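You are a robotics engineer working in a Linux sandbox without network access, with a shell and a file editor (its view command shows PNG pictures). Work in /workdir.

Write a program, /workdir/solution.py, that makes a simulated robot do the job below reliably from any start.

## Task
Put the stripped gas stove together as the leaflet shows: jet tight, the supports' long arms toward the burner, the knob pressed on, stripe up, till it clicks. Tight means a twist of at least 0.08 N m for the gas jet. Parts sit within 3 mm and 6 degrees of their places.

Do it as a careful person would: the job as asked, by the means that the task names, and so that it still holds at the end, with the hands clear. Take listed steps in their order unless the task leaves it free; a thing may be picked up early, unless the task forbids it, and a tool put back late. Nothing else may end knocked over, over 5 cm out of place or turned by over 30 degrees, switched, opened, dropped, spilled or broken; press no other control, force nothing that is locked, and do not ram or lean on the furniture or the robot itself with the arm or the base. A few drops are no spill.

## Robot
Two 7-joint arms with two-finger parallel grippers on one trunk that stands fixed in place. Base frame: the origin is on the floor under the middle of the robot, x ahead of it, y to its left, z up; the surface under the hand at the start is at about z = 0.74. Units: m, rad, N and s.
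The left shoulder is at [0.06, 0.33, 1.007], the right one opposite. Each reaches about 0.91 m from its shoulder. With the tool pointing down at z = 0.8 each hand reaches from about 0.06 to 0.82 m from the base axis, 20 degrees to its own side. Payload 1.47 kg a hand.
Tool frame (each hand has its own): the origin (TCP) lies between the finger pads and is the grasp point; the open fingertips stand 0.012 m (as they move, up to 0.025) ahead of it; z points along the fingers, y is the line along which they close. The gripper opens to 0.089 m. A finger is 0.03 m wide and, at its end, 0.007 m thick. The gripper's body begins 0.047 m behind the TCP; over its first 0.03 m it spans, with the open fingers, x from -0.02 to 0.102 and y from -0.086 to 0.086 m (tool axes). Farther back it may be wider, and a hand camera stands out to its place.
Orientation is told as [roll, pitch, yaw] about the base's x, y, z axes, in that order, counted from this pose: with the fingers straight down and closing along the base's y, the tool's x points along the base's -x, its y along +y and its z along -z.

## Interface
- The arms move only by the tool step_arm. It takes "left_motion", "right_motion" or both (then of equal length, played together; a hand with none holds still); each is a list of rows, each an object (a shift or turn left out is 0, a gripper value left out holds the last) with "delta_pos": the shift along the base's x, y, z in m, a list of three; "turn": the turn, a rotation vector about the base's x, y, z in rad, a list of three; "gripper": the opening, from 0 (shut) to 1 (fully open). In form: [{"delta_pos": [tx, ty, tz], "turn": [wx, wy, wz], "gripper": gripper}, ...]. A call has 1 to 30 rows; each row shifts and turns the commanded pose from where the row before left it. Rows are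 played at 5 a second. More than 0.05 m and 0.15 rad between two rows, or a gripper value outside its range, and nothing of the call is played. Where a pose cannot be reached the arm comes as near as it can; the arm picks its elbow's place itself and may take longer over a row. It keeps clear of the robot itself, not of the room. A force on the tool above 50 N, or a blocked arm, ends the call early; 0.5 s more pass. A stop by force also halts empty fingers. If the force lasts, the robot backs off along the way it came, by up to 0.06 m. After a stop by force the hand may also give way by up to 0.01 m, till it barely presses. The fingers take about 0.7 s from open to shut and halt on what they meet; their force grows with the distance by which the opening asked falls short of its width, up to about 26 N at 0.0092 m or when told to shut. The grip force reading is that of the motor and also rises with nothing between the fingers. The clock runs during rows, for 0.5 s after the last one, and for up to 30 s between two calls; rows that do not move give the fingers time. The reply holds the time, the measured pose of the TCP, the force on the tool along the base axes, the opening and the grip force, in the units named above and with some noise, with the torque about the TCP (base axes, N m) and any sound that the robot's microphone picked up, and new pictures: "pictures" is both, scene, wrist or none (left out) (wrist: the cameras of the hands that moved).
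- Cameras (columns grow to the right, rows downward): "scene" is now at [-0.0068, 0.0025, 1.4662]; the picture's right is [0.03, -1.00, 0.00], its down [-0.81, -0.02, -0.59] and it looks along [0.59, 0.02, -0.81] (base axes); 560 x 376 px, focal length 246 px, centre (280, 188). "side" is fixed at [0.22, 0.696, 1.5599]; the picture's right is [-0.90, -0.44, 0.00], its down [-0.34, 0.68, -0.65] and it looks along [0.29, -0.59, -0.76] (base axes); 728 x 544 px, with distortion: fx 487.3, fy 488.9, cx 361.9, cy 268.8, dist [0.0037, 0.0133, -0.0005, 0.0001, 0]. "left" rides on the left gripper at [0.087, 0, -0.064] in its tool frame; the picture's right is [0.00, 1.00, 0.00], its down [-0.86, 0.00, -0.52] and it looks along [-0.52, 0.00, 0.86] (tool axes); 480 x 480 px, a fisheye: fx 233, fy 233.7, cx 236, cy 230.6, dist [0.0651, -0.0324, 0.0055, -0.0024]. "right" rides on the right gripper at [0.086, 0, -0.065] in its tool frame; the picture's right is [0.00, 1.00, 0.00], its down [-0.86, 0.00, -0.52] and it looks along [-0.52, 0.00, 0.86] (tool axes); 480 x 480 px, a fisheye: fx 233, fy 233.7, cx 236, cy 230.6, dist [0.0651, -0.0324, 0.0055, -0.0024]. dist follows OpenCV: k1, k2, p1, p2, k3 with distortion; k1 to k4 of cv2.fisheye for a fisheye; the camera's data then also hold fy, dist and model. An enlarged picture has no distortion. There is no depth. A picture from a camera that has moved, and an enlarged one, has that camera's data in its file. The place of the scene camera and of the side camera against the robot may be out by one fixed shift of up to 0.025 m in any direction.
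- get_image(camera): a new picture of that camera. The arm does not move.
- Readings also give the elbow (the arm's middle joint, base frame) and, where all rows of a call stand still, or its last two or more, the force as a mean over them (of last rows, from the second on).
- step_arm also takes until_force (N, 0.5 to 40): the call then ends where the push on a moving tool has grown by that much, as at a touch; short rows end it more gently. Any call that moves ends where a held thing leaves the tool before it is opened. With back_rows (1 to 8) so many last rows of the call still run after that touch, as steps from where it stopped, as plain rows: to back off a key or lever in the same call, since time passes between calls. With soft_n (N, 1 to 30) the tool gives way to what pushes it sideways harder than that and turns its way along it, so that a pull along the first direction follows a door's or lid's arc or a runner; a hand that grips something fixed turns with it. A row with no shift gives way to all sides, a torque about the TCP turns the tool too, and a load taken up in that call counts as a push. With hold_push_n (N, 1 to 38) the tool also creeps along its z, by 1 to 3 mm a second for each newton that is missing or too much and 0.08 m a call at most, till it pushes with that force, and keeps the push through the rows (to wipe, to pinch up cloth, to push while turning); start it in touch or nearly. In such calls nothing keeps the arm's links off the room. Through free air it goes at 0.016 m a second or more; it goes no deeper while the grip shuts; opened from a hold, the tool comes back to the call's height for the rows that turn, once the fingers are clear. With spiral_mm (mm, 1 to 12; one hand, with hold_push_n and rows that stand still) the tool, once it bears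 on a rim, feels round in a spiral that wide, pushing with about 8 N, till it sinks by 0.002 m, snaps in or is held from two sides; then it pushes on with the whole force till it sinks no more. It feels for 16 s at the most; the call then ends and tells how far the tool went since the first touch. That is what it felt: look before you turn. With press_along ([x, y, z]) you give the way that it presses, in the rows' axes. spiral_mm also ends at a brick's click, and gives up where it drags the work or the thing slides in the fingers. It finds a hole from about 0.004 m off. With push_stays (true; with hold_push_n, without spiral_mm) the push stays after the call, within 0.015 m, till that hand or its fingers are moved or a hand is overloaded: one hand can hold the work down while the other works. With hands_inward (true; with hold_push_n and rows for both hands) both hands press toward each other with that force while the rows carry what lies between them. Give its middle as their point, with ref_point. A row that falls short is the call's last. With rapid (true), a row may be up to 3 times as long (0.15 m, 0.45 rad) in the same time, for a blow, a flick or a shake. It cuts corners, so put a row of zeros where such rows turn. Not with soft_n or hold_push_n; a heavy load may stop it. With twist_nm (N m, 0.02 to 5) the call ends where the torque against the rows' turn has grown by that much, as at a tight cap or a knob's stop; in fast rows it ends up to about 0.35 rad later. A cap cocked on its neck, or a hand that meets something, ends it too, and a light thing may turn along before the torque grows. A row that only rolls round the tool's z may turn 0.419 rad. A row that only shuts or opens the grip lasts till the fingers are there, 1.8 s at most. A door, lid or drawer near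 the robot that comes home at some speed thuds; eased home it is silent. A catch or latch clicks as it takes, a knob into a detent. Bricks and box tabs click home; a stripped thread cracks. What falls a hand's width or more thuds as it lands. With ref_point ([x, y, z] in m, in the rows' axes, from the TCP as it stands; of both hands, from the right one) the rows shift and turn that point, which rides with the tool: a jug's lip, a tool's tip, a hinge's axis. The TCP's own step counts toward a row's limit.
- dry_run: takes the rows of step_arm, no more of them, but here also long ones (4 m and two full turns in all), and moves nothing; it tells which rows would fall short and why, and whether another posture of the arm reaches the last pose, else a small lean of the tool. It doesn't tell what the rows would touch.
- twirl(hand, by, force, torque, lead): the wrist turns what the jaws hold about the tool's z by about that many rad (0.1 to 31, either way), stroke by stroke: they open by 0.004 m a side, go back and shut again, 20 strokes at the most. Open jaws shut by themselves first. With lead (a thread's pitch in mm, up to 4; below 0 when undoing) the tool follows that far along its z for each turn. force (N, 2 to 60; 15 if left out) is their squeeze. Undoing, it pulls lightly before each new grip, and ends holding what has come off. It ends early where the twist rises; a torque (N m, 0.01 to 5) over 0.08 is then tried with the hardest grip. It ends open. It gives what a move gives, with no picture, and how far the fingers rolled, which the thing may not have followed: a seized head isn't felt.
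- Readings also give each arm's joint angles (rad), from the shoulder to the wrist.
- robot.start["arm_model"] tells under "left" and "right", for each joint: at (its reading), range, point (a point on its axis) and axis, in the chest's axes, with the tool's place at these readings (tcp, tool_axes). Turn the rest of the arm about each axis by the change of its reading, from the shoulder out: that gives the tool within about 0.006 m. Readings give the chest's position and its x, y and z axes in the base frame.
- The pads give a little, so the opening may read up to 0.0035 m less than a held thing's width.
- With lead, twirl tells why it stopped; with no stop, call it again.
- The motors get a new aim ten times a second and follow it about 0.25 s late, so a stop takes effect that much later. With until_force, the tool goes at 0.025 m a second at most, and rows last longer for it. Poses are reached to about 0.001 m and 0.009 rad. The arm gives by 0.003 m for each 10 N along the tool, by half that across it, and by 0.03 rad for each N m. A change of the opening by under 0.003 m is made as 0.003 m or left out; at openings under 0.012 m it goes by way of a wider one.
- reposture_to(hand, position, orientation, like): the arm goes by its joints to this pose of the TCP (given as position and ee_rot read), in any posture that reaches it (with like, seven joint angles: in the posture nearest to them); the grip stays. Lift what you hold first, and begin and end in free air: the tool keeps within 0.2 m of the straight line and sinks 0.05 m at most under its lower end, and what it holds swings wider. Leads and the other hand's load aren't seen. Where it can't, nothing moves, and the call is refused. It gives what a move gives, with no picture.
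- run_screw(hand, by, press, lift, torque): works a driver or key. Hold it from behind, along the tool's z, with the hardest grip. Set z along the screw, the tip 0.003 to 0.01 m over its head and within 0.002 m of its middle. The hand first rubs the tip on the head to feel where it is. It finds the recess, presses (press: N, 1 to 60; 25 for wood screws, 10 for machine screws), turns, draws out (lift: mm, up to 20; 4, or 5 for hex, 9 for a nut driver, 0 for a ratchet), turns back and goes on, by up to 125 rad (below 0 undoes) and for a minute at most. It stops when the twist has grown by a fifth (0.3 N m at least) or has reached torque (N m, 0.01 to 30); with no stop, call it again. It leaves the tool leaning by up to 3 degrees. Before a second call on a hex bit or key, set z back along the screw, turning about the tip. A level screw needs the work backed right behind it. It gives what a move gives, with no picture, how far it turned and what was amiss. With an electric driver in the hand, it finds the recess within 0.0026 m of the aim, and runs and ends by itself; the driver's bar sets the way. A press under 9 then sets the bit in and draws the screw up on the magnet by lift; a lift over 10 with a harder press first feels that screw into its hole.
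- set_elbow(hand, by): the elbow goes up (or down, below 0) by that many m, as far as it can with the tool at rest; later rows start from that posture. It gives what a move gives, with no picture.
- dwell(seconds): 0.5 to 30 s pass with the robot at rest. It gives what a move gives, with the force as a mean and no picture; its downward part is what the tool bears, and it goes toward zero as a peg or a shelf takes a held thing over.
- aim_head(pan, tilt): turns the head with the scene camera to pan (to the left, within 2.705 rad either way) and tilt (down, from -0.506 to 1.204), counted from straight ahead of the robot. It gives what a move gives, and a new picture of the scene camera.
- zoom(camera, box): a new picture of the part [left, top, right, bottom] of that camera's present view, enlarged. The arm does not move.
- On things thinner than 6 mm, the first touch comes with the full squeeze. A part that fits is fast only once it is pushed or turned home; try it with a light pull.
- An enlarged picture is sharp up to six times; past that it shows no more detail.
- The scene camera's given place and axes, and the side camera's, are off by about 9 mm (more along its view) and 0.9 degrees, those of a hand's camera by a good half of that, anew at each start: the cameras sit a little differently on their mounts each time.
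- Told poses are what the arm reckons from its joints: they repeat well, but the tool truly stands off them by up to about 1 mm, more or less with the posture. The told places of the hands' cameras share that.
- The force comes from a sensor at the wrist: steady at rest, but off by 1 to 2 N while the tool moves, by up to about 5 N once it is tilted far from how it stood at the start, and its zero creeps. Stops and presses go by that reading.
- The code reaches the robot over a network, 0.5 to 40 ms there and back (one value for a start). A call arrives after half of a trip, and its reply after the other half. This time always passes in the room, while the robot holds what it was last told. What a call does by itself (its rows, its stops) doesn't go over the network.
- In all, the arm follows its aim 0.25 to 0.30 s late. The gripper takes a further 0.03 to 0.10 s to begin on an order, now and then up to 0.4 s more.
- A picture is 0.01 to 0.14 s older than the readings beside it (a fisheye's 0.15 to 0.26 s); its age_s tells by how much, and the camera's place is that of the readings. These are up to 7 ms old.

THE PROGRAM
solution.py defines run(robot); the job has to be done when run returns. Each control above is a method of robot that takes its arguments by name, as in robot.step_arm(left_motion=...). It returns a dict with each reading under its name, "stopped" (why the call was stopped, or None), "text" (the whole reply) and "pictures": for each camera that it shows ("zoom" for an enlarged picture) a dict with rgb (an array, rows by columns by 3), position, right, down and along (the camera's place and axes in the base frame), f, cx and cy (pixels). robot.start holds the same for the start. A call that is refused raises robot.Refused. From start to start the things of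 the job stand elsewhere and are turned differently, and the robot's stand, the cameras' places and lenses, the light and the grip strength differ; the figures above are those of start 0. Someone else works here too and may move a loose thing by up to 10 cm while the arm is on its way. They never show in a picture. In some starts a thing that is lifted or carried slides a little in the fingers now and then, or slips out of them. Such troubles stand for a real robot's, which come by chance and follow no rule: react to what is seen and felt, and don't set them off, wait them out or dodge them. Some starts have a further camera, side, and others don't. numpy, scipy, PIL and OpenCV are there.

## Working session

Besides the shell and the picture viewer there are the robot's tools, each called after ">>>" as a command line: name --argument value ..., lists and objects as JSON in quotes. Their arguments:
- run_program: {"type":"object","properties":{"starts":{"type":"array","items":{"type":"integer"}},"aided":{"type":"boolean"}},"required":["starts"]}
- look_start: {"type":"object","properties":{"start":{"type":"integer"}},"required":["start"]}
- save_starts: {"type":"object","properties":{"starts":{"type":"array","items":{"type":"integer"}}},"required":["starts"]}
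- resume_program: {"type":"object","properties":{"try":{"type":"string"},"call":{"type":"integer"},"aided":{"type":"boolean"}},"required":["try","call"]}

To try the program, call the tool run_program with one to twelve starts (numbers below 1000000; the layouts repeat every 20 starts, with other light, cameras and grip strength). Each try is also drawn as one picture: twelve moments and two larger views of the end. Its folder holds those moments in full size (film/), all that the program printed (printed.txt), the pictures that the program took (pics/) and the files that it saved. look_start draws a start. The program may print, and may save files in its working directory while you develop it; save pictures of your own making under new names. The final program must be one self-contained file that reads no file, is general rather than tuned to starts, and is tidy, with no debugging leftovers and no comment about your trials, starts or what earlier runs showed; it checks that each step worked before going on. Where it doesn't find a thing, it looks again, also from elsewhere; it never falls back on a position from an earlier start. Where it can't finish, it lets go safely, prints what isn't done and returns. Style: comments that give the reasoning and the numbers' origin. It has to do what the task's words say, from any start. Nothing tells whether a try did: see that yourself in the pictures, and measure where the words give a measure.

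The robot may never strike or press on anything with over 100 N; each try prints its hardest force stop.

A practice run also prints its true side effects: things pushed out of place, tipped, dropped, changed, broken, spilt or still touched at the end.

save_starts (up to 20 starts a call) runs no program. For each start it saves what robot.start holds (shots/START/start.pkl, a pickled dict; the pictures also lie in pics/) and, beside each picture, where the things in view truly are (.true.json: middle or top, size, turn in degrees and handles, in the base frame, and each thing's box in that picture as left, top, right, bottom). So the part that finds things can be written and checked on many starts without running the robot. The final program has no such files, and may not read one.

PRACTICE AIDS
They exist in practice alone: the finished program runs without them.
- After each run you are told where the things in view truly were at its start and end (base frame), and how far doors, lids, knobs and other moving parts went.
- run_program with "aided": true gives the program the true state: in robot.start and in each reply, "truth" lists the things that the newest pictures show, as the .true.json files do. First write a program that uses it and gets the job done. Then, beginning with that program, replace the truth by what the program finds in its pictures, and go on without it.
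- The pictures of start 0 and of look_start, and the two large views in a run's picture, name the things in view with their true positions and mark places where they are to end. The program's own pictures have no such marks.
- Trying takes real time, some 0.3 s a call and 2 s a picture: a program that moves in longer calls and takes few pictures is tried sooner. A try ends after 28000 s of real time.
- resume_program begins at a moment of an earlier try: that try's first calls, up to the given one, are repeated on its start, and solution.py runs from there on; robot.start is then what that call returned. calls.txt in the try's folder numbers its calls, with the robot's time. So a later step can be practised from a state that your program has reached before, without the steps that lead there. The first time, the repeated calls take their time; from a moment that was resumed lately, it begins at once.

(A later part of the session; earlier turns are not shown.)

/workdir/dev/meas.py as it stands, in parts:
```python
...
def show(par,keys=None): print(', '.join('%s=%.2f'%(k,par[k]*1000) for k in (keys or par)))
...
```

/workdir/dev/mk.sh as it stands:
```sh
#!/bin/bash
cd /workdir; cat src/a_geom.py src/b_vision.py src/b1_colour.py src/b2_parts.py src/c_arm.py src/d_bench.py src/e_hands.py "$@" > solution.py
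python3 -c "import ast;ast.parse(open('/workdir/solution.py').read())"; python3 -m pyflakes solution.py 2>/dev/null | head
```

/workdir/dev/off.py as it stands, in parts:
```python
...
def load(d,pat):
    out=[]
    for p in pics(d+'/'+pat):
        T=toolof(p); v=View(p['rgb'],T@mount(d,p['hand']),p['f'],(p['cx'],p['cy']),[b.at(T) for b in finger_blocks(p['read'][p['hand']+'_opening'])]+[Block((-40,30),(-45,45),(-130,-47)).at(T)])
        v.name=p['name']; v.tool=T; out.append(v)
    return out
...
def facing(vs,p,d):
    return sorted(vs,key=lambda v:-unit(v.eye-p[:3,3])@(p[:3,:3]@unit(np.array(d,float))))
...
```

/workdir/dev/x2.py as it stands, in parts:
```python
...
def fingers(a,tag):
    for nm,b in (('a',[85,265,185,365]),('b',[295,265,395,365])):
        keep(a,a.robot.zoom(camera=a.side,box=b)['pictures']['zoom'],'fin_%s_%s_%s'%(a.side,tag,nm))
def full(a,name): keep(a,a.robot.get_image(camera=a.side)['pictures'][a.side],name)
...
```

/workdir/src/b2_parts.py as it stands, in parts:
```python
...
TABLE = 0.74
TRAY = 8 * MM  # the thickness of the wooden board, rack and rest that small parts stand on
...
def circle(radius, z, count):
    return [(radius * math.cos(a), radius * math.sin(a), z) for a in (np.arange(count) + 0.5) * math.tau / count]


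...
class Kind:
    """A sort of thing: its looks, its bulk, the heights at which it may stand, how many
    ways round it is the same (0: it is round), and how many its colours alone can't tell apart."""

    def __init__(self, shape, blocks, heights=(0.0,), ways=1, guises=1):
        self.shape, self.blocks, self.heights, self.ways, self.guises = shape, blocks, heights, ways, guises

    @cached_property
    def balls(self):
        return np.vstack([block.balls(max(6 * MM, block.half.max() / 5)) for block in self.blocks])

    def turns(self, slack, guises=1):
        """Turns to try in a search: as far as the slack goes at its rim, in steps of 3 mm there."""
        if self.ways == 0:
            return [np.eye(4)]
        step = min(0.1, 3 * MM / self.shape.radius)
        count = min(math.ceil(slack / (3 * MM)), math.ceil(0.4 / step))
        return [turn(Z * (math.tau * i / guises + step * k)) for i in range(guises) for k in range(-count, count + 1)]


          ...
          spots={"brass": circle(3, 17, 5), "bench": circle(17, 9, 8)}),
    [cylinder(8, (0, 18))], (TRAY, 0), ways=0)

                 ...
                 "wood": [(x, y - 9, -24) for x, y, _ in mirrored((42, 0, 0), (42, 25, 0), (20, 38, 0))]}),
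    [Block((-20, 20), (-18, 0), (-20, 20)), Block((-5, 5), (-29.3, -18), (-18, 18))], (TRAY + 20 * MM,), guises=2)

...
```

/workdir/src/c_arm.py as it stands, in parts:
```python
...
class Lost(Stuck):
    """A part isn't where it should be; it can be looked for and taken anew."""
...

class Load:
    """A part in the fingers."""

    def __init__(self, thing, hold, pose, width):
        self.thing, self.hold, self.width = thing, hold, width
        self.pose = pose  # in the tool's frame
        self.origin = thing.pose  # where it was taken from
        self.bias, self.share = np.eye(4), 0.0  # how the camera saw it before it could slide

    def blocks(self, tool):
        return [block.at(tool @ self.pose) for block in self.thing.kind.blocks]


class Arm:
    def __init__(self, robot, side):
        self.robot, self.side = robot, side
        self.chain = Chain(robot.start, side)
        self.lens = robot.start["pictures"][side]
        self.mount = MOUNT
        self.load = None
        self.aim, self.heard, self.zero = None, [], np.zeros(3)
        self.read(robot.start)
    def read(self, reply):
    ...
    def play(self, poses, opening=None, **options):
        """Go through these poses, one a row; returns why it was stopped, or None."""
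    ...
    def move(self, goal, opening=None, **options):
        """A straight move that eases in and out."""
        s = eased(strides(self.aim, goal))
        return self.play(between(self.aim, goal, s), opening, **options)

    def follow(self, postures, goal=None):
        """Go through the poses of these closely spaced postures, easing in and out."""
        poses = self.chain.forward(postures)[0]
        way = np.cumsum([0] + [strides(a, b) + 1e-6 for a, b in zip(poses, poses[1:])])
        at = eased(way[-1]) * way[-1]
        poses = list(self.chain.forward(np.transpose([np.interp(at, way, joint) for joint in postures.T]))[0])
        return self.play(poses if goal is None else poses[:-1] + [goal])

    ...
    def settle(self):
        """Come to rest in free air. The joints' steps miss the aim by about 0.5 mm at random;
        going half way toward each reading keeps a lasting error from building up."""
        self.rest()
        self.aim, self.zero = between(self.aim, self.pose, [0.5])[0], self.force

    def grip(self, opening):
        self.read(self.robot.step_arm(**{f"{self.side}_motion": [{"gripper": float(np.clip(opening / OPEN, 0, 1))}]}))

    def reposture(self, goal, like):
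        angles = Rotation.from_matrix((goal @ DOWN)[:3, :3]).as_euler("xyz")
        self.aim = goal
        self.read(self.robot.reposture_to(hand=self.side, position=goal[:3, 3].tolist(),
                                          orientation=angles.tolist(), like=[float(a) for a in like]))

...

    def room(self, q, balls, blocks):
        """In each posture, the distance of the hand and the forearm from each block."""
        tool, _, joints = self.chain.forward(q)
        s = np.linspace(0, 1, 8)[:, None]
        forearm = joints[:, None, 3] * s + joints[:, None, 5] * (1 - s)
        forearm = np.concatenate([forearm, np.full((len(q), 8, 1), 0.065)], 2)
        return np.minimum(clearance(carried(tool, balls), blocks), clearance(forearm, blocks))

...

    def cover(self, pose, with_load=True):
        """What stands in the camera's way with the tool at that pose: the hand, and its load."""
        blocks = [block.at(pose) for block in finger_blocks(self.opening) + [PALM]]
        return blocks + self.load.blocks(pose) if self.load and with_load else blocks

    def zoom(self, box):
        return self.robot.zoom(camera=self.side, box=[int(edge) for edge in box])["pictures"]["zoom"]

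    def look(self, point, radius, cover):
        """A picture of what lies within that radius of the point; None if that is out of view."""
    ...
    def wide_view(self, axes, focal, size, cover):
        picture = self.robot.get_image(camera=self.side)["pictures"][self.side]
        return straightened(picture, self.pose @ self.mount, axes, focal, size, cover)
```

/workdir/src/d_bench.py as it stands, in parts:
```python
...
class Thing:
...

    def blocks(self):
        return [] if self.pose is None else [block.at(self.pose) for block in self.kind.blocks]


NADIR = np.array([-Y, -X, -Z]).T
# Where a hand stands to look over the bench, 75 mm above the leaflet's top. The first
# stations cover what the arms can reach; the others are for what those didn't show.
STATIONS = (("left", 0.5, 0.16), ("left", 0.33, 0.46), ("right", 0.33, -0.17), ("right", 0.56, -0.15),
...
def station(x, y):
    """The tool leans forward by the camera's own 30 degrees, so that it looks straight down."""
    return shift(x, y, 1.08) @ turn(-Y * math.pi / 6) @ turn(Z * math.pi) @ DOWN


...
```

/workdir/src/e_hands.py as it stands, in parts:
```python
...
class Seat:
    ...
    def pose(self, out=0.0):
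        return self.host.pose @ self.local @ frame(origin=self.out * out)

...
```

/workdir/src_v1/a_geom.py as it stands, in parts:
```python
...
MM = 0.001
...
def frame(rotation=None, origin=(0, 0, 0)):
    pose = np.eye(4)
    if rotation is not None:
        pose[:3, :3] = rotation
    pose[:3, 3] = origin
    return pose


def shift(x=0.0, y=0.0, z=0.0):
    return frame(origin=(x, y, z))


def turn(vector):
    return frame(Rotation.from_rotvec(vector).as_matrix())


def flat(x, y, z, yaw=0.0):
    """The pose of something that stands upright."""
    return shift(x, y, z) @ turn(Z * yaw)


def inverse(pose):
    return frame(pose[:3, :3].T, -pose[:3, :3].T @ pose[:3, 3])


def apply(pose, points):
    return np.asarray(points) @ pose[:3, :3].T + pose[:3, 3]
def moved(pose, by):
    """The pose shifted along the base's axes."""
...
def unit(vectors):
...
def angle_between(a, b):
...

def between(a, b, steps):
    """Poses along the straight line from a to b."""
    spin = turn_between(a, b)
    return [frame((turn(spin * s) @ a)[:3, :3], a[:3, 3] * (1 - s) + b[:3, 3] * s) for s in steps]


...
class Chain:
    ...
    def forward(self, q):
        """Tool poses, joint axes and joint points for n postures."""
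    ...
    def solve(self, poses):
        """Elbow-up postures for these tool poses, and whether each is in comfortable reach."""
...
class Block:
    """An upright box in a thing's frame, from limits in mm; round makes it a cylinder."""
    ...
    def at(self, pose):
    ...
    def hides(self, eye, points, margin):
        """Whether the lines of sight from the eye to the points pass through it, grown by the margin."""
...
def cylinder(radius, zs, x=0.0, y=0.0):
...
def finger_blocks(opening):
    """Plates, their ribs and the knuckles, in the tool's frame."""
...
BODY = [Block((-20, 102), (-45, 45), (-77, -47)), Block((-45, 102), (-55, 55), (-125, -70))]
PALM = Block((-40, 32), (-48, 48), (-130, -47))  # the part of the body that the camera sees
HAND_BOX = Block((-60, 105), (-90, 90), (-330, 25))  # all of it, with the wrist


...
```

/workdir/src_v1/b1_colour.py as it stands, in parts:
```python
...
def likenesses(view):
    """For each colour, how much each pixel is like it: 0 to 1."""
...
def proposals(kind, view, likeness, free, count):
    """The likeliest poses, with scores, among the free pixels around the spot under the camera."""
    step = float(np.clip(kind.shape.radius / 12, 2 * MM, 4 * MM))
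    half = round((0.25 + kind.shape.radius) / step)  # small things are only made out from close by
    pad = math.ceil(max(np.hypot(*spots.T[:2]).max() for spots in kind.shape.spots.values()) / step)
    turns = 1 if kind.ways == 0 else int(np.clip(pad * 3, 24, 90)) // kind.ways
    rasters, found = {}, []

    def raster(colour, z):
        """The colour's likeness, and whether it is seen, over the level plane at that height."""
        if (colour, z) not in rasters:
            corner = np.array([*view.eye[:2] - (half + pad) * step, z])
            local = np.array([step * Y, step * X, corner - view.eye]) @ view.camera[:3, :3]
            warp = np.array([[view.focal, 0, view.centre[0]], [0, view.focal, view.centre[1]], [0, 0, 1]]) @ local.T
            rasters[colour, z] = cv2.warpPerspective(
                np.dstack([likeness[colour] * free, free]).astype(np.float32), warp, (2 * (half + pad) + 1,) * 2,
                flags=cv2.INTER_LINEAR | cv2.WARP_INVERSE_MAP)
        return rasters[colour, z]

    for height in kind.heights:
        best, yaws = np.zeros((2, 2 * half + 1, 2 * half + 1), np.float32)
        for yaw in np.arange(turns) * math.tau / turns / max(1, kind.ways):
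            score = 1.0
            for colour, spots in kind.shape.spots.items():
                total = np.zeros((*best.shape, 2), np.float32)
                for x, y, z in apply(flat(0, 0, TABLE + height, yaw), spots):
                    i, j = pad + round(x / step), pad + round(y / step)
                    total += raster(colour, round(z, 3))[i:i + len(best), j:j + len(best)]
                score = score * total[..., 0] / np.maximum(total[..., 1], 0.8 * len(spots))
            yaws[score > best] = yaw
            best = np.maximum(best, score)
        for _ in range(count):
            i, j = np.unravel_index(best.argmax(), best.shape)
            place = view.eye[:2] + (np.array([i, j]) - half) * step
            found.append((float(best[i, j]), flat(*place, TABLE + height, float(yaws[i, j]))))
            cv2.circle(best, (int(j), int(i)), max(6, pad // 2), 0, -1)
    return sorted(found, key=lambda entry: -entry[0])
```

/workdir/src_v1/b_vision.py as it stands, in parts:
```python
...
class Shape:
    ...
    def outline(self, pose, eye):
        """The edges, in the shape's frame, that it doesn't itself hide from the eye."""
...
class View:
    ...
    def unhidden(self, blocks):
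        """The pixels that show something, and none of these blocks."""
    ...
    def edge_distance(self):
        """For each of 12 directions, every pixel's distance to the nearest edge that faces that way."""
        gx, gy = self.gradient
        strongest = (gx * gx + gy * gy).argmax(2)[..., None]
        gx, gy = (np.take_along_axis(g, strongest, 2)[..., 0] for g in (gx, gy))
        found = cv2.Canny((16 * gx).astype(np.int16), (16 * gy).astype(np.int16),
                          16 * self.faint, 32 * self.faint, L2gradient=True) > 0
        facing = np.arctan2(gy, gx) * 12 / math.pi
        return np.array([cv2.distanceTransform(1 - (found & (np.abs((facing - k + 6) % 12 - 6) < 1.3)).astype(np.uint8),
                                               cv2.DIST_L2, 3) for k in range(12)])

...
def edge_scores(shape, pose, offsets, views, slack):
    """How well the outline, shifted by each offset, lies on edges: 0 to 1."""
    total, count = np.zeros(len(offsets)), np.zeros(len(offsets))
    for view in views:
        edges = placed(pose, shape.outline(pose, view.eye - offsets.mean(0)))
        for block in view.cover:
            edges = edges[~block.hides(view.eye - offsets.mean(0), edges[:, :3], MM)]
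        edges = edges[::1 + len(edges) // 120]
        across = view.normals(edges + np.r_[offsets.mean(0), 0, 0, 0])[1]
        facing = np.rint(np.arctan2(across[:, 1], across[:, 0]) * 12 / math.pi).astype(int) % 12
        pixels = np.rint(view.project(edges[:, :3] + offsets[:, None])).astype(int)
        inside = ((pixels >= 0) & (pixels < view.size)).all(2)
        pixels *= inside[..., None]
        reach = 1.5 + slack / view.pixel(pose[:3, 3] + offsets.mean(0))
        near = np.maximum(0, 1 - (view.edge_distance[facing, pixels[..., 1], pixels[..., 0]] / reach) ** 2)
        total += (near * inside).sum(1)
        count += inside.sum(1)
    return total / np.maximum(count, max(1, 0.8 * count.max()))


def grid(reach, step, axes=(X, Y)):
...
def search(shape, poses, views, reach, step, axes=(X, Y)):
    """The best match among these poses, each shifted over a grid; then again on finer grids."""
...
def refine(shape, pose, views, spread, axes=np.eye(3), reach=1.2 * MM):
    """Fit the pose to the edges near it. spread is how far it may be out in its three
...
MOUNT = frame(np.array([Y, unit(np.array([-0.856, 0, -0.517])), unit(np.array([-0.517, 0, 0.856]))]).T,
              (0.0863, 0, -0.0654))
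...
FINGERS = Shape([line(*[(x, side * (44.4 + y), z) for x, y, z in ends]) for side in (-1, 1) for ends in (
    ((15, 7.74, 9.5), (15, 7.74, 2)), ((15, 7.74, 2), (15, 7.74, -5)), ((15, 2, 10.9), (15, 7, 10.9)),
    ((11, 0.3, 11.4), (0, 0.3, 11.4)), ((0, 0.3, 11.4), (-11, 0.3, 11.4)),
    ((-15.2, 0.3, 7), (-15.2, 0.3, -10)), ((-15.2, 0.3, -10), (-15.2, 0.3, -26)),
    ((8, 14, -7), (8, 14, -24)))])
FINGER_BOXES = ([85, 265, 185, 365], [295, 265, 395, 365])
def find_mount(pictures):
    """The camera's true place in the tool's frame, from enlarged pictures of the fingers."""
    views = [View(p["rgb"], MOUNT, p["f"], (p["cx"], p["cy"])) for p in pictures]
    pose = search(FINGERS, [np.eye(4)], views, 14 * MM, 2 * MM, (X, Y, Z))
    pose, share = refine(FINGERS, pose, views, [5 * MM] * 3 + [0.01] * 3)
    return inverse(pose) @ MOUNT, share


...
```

```bash
cd /workdir; cp -r src src_v2; python3 - <<'E'
import re
def sub(f,a,b,c=1):
    s=open(f).read(); assert a in s,(f,a); open(f,'w').write(s.replace(a,b) if c==0 else s.replace(a,b,c))
g='src/a_geom.py'
sub(g,'''HAND_BOX = Block((-60, 105), (-90, 90), (-330, 25))  # all of it, with the wrist
''','''WRIST = cylinder(55, (-320, -110))
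FOREARM = 65 * MM  # its radius
''')
sub(g,'''def between(a, b, steps):''','''def facing(direction, origin=(0, 0, 0)):
    """A pose whose z axis points that way."""
    z = unit(direction)
    x = unit(np.cross(np.eye(3)[np.abs(z).argmin()], z))
    return frame(np.array([x, np.cross(z, x), z]).T, origin)


def between(a, b, steps):''')
v='src/b_vision.py'
s=open(v).read().replace('facing = np.arctan2','bearing = np.arctan2').replace('(facing - k','(bearing - k').replace('facing = np.rint','bearing = np.rint').replace('edge_distance[facing,','edge_distance[bearing,'); open(v,'w').write(s)
c='src/c_arm.py'
s=open(c).read()
a=s.index('class Load:'); b=s.index('class Arm:')
s=s[:a]+'''class Load:
    """A part in the fingers."""

    def __init__(self, thing, hold, pose, width):
        self.thing, self.hold, self.width = thing, hold, width
        self.pose = pose  # in the tool's frame
        self.out = Z  # the way to draw it clear of where it is

    def blocks(self, tool):
        return [block.at(tool @ self.pose) for block in self.thing.kind.blocks]


def hand_blocks(tool, opening):
    return [block.at(tool) for block in finger_blocks(opening) + BODY + [WRIST]]


'''+s[b:]
s=s.replace("np.full((len(q), 8, 1), 0.065)","np.full((len(q), 8, 1), FOREARM)")
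s=s.replace('''    def room(self, q, balls, blocks):''','''    def blocks(self):
        """The forearm, the hand and what it holds, for the other arm to keep clear of."""
        elbow, wrist = self.chain.forward(self.joints[None])[2][0, [3, 5]]
        forearm = cylinder(FOREARM / MM, (-60, np.linalg.norm(wrist - elbow) / MM + 60)).at(facing(wrist - elbow, elbow))
        return [forearm] + hand_blocks(self.pose, self.opening) + (self.load.blocks(self.pose) if self.load else [])

    def room(self, q, balls, blocks):''')
s=s.replace('''    def cover(self, pose, with_load=True):
        """What stands in the camera's way with the tool at that pose: the hand, and its load."""
        blocks = [block.at(pose) for block in finger_blocks(self.opening) + [PALM]]
        return blocks + self.load.blocks(pose) if self.load and with_load else blocks
''','''    def cover(self, pose):
        """What of the hand stands in the camera's way with the tool at that pose."""
        return [block.at(pose) for block in finger_blocks(self.opening) + [PALM]]
''')
open(c,'w').write(s)
k='src/b1_colour.py'
s=open(k).read()
a=s.index('    for height in kind.heights:')
s=s[:a]+'''    best, yaws = np.zeros((2, 2 * half + 1, 2 * half + 1), np.float32)
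    for yaw in np.arange(turns) * math.tau / turns / max(1, kind.ways):
        score = 1.0
        for colour, spots in kind.shape.spots.items():
            total = np.zeros((*best.shape, 2), np.float32)
            for x, y, z in apply(flat(0, 0, TABLE + kind.height, yaw), spots):
                i, j = pad + round(x / step), pad + round(y / step)
                total += raster(colour, round(z, 3))[i:i + len(best), j:j + len(best)]
            score = score * total[..., 0] / np.maximum(total[..., 1], 0.8 * len(spots))
        yaws[score > best] = yaw
        best = np.maximum(best, score)
    for _ in range(count):
        i, j = np.unravel_index(best.argmax(), best.shape)
        place = view.eye[:2] + (np.array([i, j]) - half) * step
        yield float(best[i, j]), flat(*place, TABLE + kind.height, float(yaws[i, j]))
        cv2.circle(best, (int(j), int(i)), max(6, pad // 2), 0, -1)
'''
s=s.replace("rasters, found = {}, []","rasters = {}")
open(k,'w').write(s)
p='src/b2_parts.py'
s=open(p).read()
s=s.replace("(TRAY, 0)","TRAY").replace("(TRAY,)","TRAY").replace("(TRAY + 20 * MM,)","TRAY + 20 * MM")
s=s.replace("heights=(0.0,)","height=0.0").replace("self.heights, self.ways, self.guises = shape, blocks, heights,","self.height, self.ways, self.guises = shape, blocks, height,").replace("the heights at which it may stand","the height at which it stands")
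open(p,'w').write(s)
E
cat > /tmp/st.py <<'E'
exec(open('/workdir/dev/off.py').read())
for f in('c_arm','d_bench'): exec(open('/workdir/src/%s.py'%f).read())
st=pickle.load(open('/workdir/shots/0/start.pkl','rb')); ch=Chain(st,'right')
for y in np.arange(-0.75,0.31,0.1):
    print('%.2f'%y,''.join('#' if ok else '.' for ok in ch.solve([station(x,y) for x in np.arange(0.15,0.86,0.05)])[1]))
E
python3 /tmp/st.py; grep -h "board" truth_all.txt | head -5; grep "support rack\|knob rest" truth_all.txt | awk '{print $3,$4}' | tr '\n' ' '
```

```text
-0.75 ###########....
-0.65 #############..
-0.55 ##############.
-0.45 ##############.
-0.35 ##############.
-0.25 ##############.
-0.15 ##############.
-0.05 #############..
0.05 ############...
0.15 ##########.....
0.25 #######........
   burner parts board [0.526, 0.438, 0.753] [0.25, 0.076, 0.026] -94.0 0 [0.74, 0.766] 
   burner parts board [0.382, 0.54, 0.753] [0.25, 0.076, 0.026] -90.0 0 [0.74, 0.766] 
   burner parts board [0.374, 0.517, 0.753] [0.25, 0.076, 0.026] -88.0 0 [0.74, 0.766] 
   burner parts board [0.394, 0.463, 0.753] [0.25, 0.076, 0.026] -85.0 0 [0.74, 0.766] 
[0.393, -0.244, [0.523, -0.252, [0.31, -0.146, [0.312, -0.162, [0.482, -0.16, [0.392, -0.102, [0.602, -0.23, [0.479, -0.195, [0.443, -0.151, [0.621, -0.179, [0.421, -0.087, [0.352, -0.16, [0.594, -0.195, [0.314, -0.116, [0.583, -0.22, [0.426, -0.062, [0.69, -0.178, [0.408, -0.157, [0.55, -0.245, [0.293, -0.078, [0.516, -0.137, [0.388, -0.15, [0.648, -0.166, [0.376, -0.029, [0.531, -0.145, [0.358, -0.139, [0.585, -0.232, [0.356, -0.182, [0.565, -0.191, [0.387, -0.041, [0.609, -0.222, [0.426, -0.204, [0.412, -0.195, [0.543, -0.223, [0.365, -0.234, [0.634, -0.257, 
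```

```bash
cd /workdir; sed -n 436,442p runs/022_start124/log.txt | cut -c1-260; sed -n 590,597p runs/022_start124/calls.txt | cut -c1-200; python3 - <<'E'
import cv2,glob
print(len(glob.glob('runs/022_start124/pics/*')))
E
```

```text
[588 814]  fit 110_SUPPORT 0.53 (847.0 -251.3 748.0 | -0.0 0.0 -110.0) d [-0.14 -0.49 -0.07] T [0.848, -0.244, 0.776] y-111.0 t5 z0.748
[589 815]   grip 0.0 -> 78.0 F [-0.7 -0.2  0.8]
[591 816]  fit 111_SUPPORT 0.58 (846.5 -251.7 747.9 | -0.6 0.3 -110.0) d [-0.38 -0.07 -0.2 ] T [0.848, -0.244, 0.776] y-111.0 t5 z0.748
[591 816]   bias support 0.58 [-0.11  0.18  0.18] rot [-0.08 -0.51  0.07] at [-19.62   7.23  49.37] open 78.0
[592 817]   vantage drip pan [ 0. 40.  0.]
[594 823] !!! TROUBLE Lost("the right hand didn't get there: None") [('left', array([ 300.3,  500.2, 1080.5]), 0.0888), ('right', array([545.7, 112.9, 894. ]), 0.078)]
[596 824]   grip 88.8 -> 88.8 F [ 0.  -0.3  0.2]
590 816.2 s dwell
591 816.2 s zoom
592 817.4 s step_arm
593 821.8 s step_arm
594 822.7 s step_arm
595 823.7 s dwell
596 824.4 s step_arm
597 825.2 s step_arm
286
```

```bash
cd /workdir; cat > src/d_bench.py <<'E'


# ---------------------------------------------------------------------------
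# The bench: where the things are, how they are found, and how a hand gets about.
# ---------------------------------------------------------------------------

class Thing:
    def __init__(self, name, kind):
        self.name, self.kind = name, kind
        self.pose = None  # not known yet, or in a hand
        self.score = 0.0  # how well it was recognised
        self.standing = True  # upright at its usual height; else it may lie anyhow
        self.fitted = False  # whether it belongs to the assembled stove
        self.home = None  # where it last stood
        self.failed = []  # tool poses at which it couldn't be taken

    def blocks(self):
        return [] if self.pose is None else [block.at(self.pose) for block in self.kind.blocks]

    def middle(self):
        return apply(self.pose, self.kind.shape.middle)


NADIR = np.array([-Y, -X, -Z]).T
TOP = Block((0, 2000), (-2000, 2000), (-50, -2)).at(shift(z=TABLE))  # 2 mm low, so that it hides no thing's foot
# Where a hand stands to look over the bench, 75 mm above the leaflet's top. The first
# stations cover what the arms can reach; the others are for what those didn't show.
STATIONS = ((0.5, 0.16), (0.33, 0.46), (0.33, -0.17), (0.56, -0.15), (0.33, 0.14), (0.55, 0.42),
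            (0.42, -0.38), (0.58, 0.0), (0.62, 0.24), (0.28, 0.55), (0.28, 0.0), (0.64, -0.3))
# How a pose may be out in its three shifts and turns; a standing thing's height only by the arm's own error.
STANDING = [5 * MM, 5 * MM, 0.5 * MM, 0.001, 0.001, 0.1]
LYING = [5 * MM] * 3 + [0.1] * 3
FOUND = 0.45  # bare wood matches under a third of an outline, the right thing over half


def station(x, y):
    """The tool leans forward by the camera's own 30 degrees, so that it looks straight down."""
    return shift(np.clip(x, 0.2, 0.66), np.clip(y, -0.65, 0.65), 1.08) @ turn(-Y * math.pi / 6) @ turn(Z * math.pi) @ DOWN


def parked(side):
    return station(0.3, 0.5 if side == "left" else -0.45)


def raised(pose, height, shoulder, pull):
    """The pose lifted to that height and drawn in toward the shoulder."""
    inward = unit((shoulder - pose[:3, 3]) * [1, 1, 0])
    return moved(pose, Z * max(0, height - pose[2, 3]) + inward * pull)


def match(kind, pose, views, slack, standing=True, guises=1):
    """The thing's pose within slack of the given one, and the share of its outline that the views show."""
    if not views:
        return pose, 0.0
    shape, pixel = kind.shape, views[0].pixel(pose[:3, 3])
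    if standing:
        pose = search(shape, [pose @ t for t in kind.turns(slack, guises)], views, slack, max(2 * pixel, slack / 8))
    else:
        pivot, angle = frame(origin=apply(pose, shape.middle)), min(0.15, 0.6 * slack / shape.radius)
        poses = [pivot @ turn(by) @ inverse(pivot) @ pose for by in grid(angle, angle, (X, Y, Z))]
        pose = search(shape, poses, views, slack, slack / 3, (X, Y, Z))
    return refine(shape, pose, views, STANDING if standing else LYING, reach=max(1.2 * MM, 3 * pixel))


class Bench:
    def __init__(self, robot):
        self.arms = {side: Arm(robot, side) for side in ("left", "right")}
        self.things = []
        self.fixtures = [TOP]

    def add(self, name, kind):
        self.things.append(Thing(name, kind))
        return self.things[-1]

    def other(self, arm):
        return self.arms["left" if arm.side == "right" else "right"]

    def nearer(self, y):
        return self.arms["left" if y > 0 else "right"]

    def blocks(self, *but):
        return self.fixtures + [block for thing in self.things if thing not in but for block in thing.blocks()]

    def around(self, arm):
        """All that this arm has to keep clear of."""
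        return self.blocks() + self.other(arm).blocks()

    # -- Getting about ------------------------------------------------------

    def wake(self):
        """Both arms go to the sides, elbows up, and each camera finds its true place on its hand."""
        for arm in (self.arms["right"], self.arms["left"]):
            arm.reposture(parked(arm.side), arm.chain.solve([parked(arm.side)])[0][0])
        for arm in self.arms.values():
            arm.grip(OPEN)
            pictures = [arm.zoom(box) for box in FINGER_BOXES]
            self.travel(arm, station(0.36, 0.3 if arm.side == "left" else -0.25))  # for another background
            arm.mount = find_mount(pictures + [arm.zoom(box) for box in FINGER_BOXES])

    def route(self, arm, goal):
        """Postures on a way to the goal that goes up, across and down, 20 mm clear of everything
        that isn't nearer at an end. A load is carried as low as that allows; on a longer way an
        empty hand keeps above whatever may lie about unseen."""
        balls, blocks = arm.balls(), self.around(arm)
        hang = arm.pose[2, 3] - apply(arm.pose, balls[:, :3])[:, 2].min()
        lowest = 0 if arm.load or gap(arm.aim, goal)[0] < 0.1 else 0.13
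        best = (-np.inf, None)
        for pull, over in itertools.product((0, 0.04, 0.12), (0, 0.05, 0.08, 0.105, 0.135, 0.2, 0.3)):
            corners = [raised(pose, TABLE + over + hang, arm.chain.shoulder, pull) for pose in (arm.aim, goal)]
            q, reached = arm.chain.solve([arm.aim, *corners, goal])
            if over >= lowest and reached[1:].all():
                legs = [np.linspace(a, b, 2 + int(np.abs(b - a).max() / 0.03)) for a, b in zip(q, q[1:])]
                room = arm.room(np.vstack(legs), balls, blocks)
                spare = (room.min(0) - np.minimum(20 * MM, room[[0, -1]].min(0) - 2 * MM)).min()
                if spare >= 0:
                    return legs
                if room.min() > MM:
                    best = max(best, (spare, legs), key=lambda entry: entry[0])
        if best[1] is None:
            raise Lost(f"the {arm.side} hand has no free way")
        return best[1]

    def park(self, arm):
        if gap(arm.aim, parked(arm.side))[0] > 0.01:
            self.go(arm, parked(arm.side))

    def travel(self, arm, goal):
        """Go to the goal; the other arm first makes way, unless it is holding something."""
        if not self.other(arm).load:
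            self.park(self.other(arm))
        self.go(arm, goal)

    def go(self, arm, goal):
        distance, angle = gap(arm.aim, goal)
        if distance < 0.03 and angle < 0.3:
            arm.move(goal)
        else:
            up, across, down = self.route(arm, goal)
            arm.follow(np.vstack([up, across]))
            # Along rows the arm picks its own elbow; up here there is room to set it back.
            if not arm.reply["stopped"] and np.abs(arm.joints - down[0]).max() > 0.35:
                arm.reposture(arm.chain.forward(down[:1])[0][0], down[0])
            if not arm.reply["stopped"]:
                arm.follow(down, goal)
        if not arm.reply["stopped"] and gap(arm.pose, goal)[0] > 3 * MM:
            arm.play([goal] * 5)  # near full stretch it falls behind its rows
        if arm.reply["stopped"] or gap(arm.pose, goal)[0] > 5 * MM:
            arm.aim = arm.pose
            raise Lost(f"the {arm.side} hand didn't get there")
        arm.settle()

    def stand_over(self, x, y):
        """Bring the nearer hand to the station there, and return it."""
        arm = self.nearer(y)
        self.travel(arm, station(x, y))
        return arm

    # -- Seeing -------------------------------------------------------------

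    def cover(self, arm, thing):
        """What may hide the thing from this arm's camera."""
        return arm.cover(arm.pose) + self.blocks(thing) + finger_blocks_at(self.other(arm))

    def pictures(self, arm, thing, pose, slack):
        """Views of the thing at about that pose: all of it, and the middle of a big one sharp."""
        shape, cover = thing.kind.shape, self.cover(arm, thing)
        views = [arm.look(apply(pose, shape.middle), shape.radius + slack + 3 * MM, cover)]
        if thing.kind in (STOVE, PAN, COVER):
            views.append(arm.look(apply(pose, shape.middle * Z), 0.06, cover))
        return [view for view in views if view is not None]

    def stereo(self, arm, thing, pose, tool):
        """Views from that pose of the tool and from 55 mm beside it: together they show
        heights, and the face of a plate that the fingers point at edge on. It ends at the tool's pose."""
        beside = [tool @ shift(0, side * 55 * MM, -back) for side in (-1, 1) for back in (0, 0.03)]
        costs = arm.costs(beside, arm.balls(), self.around(arm))
        views = []
        for stop in [beside[costs.argmin()], tool] if costs.min() < np.inf else [tool]:
            self.travel(arm, stop)
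            views += self.pictures(arm, thing, pose, 8 * MM)
        return views

    def scan(self, arm, wanted):
        """Look for these standing things from where the hand is; each keeps its best match so far."""
        view = arm.wide_view(NADIR, 260, 760, arm.cover(arm.pose))
        likeness = likenesses(view)
        for index, thing in enumerate(wanted):
            free = view.unhidden(view.cover + self.blocks(*wanted[index:])[len(self.fixtures):])
            for colour, pose in proposals(thing.kind, view, likeness, free, 3):
                if colour > max(thing.score + 0.2, 0.85 if thing.kind is LEAFLET else 0.5):
                    views = self.pictures(arm, thing, pose, 0.024)
                    pose, share = match(thing.kind, pose, views, 0.024, guises=thing.kind.guises)
                    if share > FOUND and colour * share > thing.score:
                        thing.pose, thing.score = pose, colour * share
            for smaller in wanted[index + 1:]:
                if smaller.score and any(block.distance(smaller.middle()) < 0 for block in thing.blocks()):
                    smaller.pose, smaller.score = None, 0.0  # that was a piece of this one

    def survey(self):
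        """Look from station after station till all things are recognised well."""
        for count, (x, y) in enumerate(STATIONS):
            # A fair match is enough once every part of the bench has been seen.
            missing = [thing for thing in self.things if thing.score < (0.6 if count < 4 else 0.4)]
            if missing:
                self.scan(self.stand_over(x, y), missing)

    def measure(self, arm, thing, slack):
        """Correct a standing thing's pose from where the hand is; False where it isn't there."""
        pose, share = match(thing.kind, thing.pose, self.pictures(arm, thing, thing.pose, slack), slack)
        if share < FOUND:
            return False
        if thing.fitted:
            # The stove and what sits in it move as one. This also hands the
            # measuring arm's own error, up to 1 mm, on to all their places.
            change = pose @ inverse(thing.pose)
            for part in self.things:
                if part.fitted:
                    part.pose = change @ part.pose
        thing.pose = pose
        return True

    def vantage(self, arm, goal, thing):
        """A pose at or near the goal from which the camera sees much of the thing."""
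        poses = [moved(goal, aside + Z * up) for up in (0, 0.05, 0.1) for aside in grid(0.08, 0.04)]
        shape, others, merits = thing.kind.shape, self.blocks(thing), []
        for pose, cost in zip(poses, arm.costs(poses, arm.balls(), self.blocks())):
            camera = pose @ arm.mount
            points = apply(thing.pose, shape.outline(thing.pose, camera[:3, 3])[:, :3])
            seen = unit(apply(inverse(camera), points))[:, 2] > 0.6  # within 53 degrees of its axis
            for block in arm.cover(pose) + others:
                seen &= ~block.hides(camera[:3, 3], points, MM)
            ahead = angle_between(thing.middle() - camera[:3, 3], camera[:3, 2]) < 0.95
            merits.append(ahead * min(seen.mean(), 0.5) - gap(pose, goal)[0] - (cost > 20))
        return poses[np.argmax(merits)]
E
python3 - <<'E'
f='/workdir/src/d_bench.py'
s=open(f).read()
s=s.replace("finger_blocks_at(self.other(arm))","self.other(arm).cover(self.other(arm).pose)")
open(f,'w').write(s)
f='/workdir/src/b_vision.py'
s=open(f).read()
s=s.replace('''    pose, share = refine(FINGERS, pose, views, [5 * MM] * 3 + [0.01] * 3)
    return inverse(pose) @ MOUNT, share''','''    return inverse(refine(FINGERS, pose, views, [5 * MM] * 3 + [0.01] * 3)[0]) @ MOUNT''')
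open(f,'w').write(s)
E
grep -h "mount share" runs/02[12]*/log.txt | awk '{print $5}' | tr '\n' ' '
```

```text
0.95 0.95 0.96 0.98 0.97 0.98 0.96 0.93 0.97 0.97 0.96 0.94 0.95 0.98 0.98 0.97 0.99 0.99 0.98 0.95 0.93 0.95 0.98 0.97 
```

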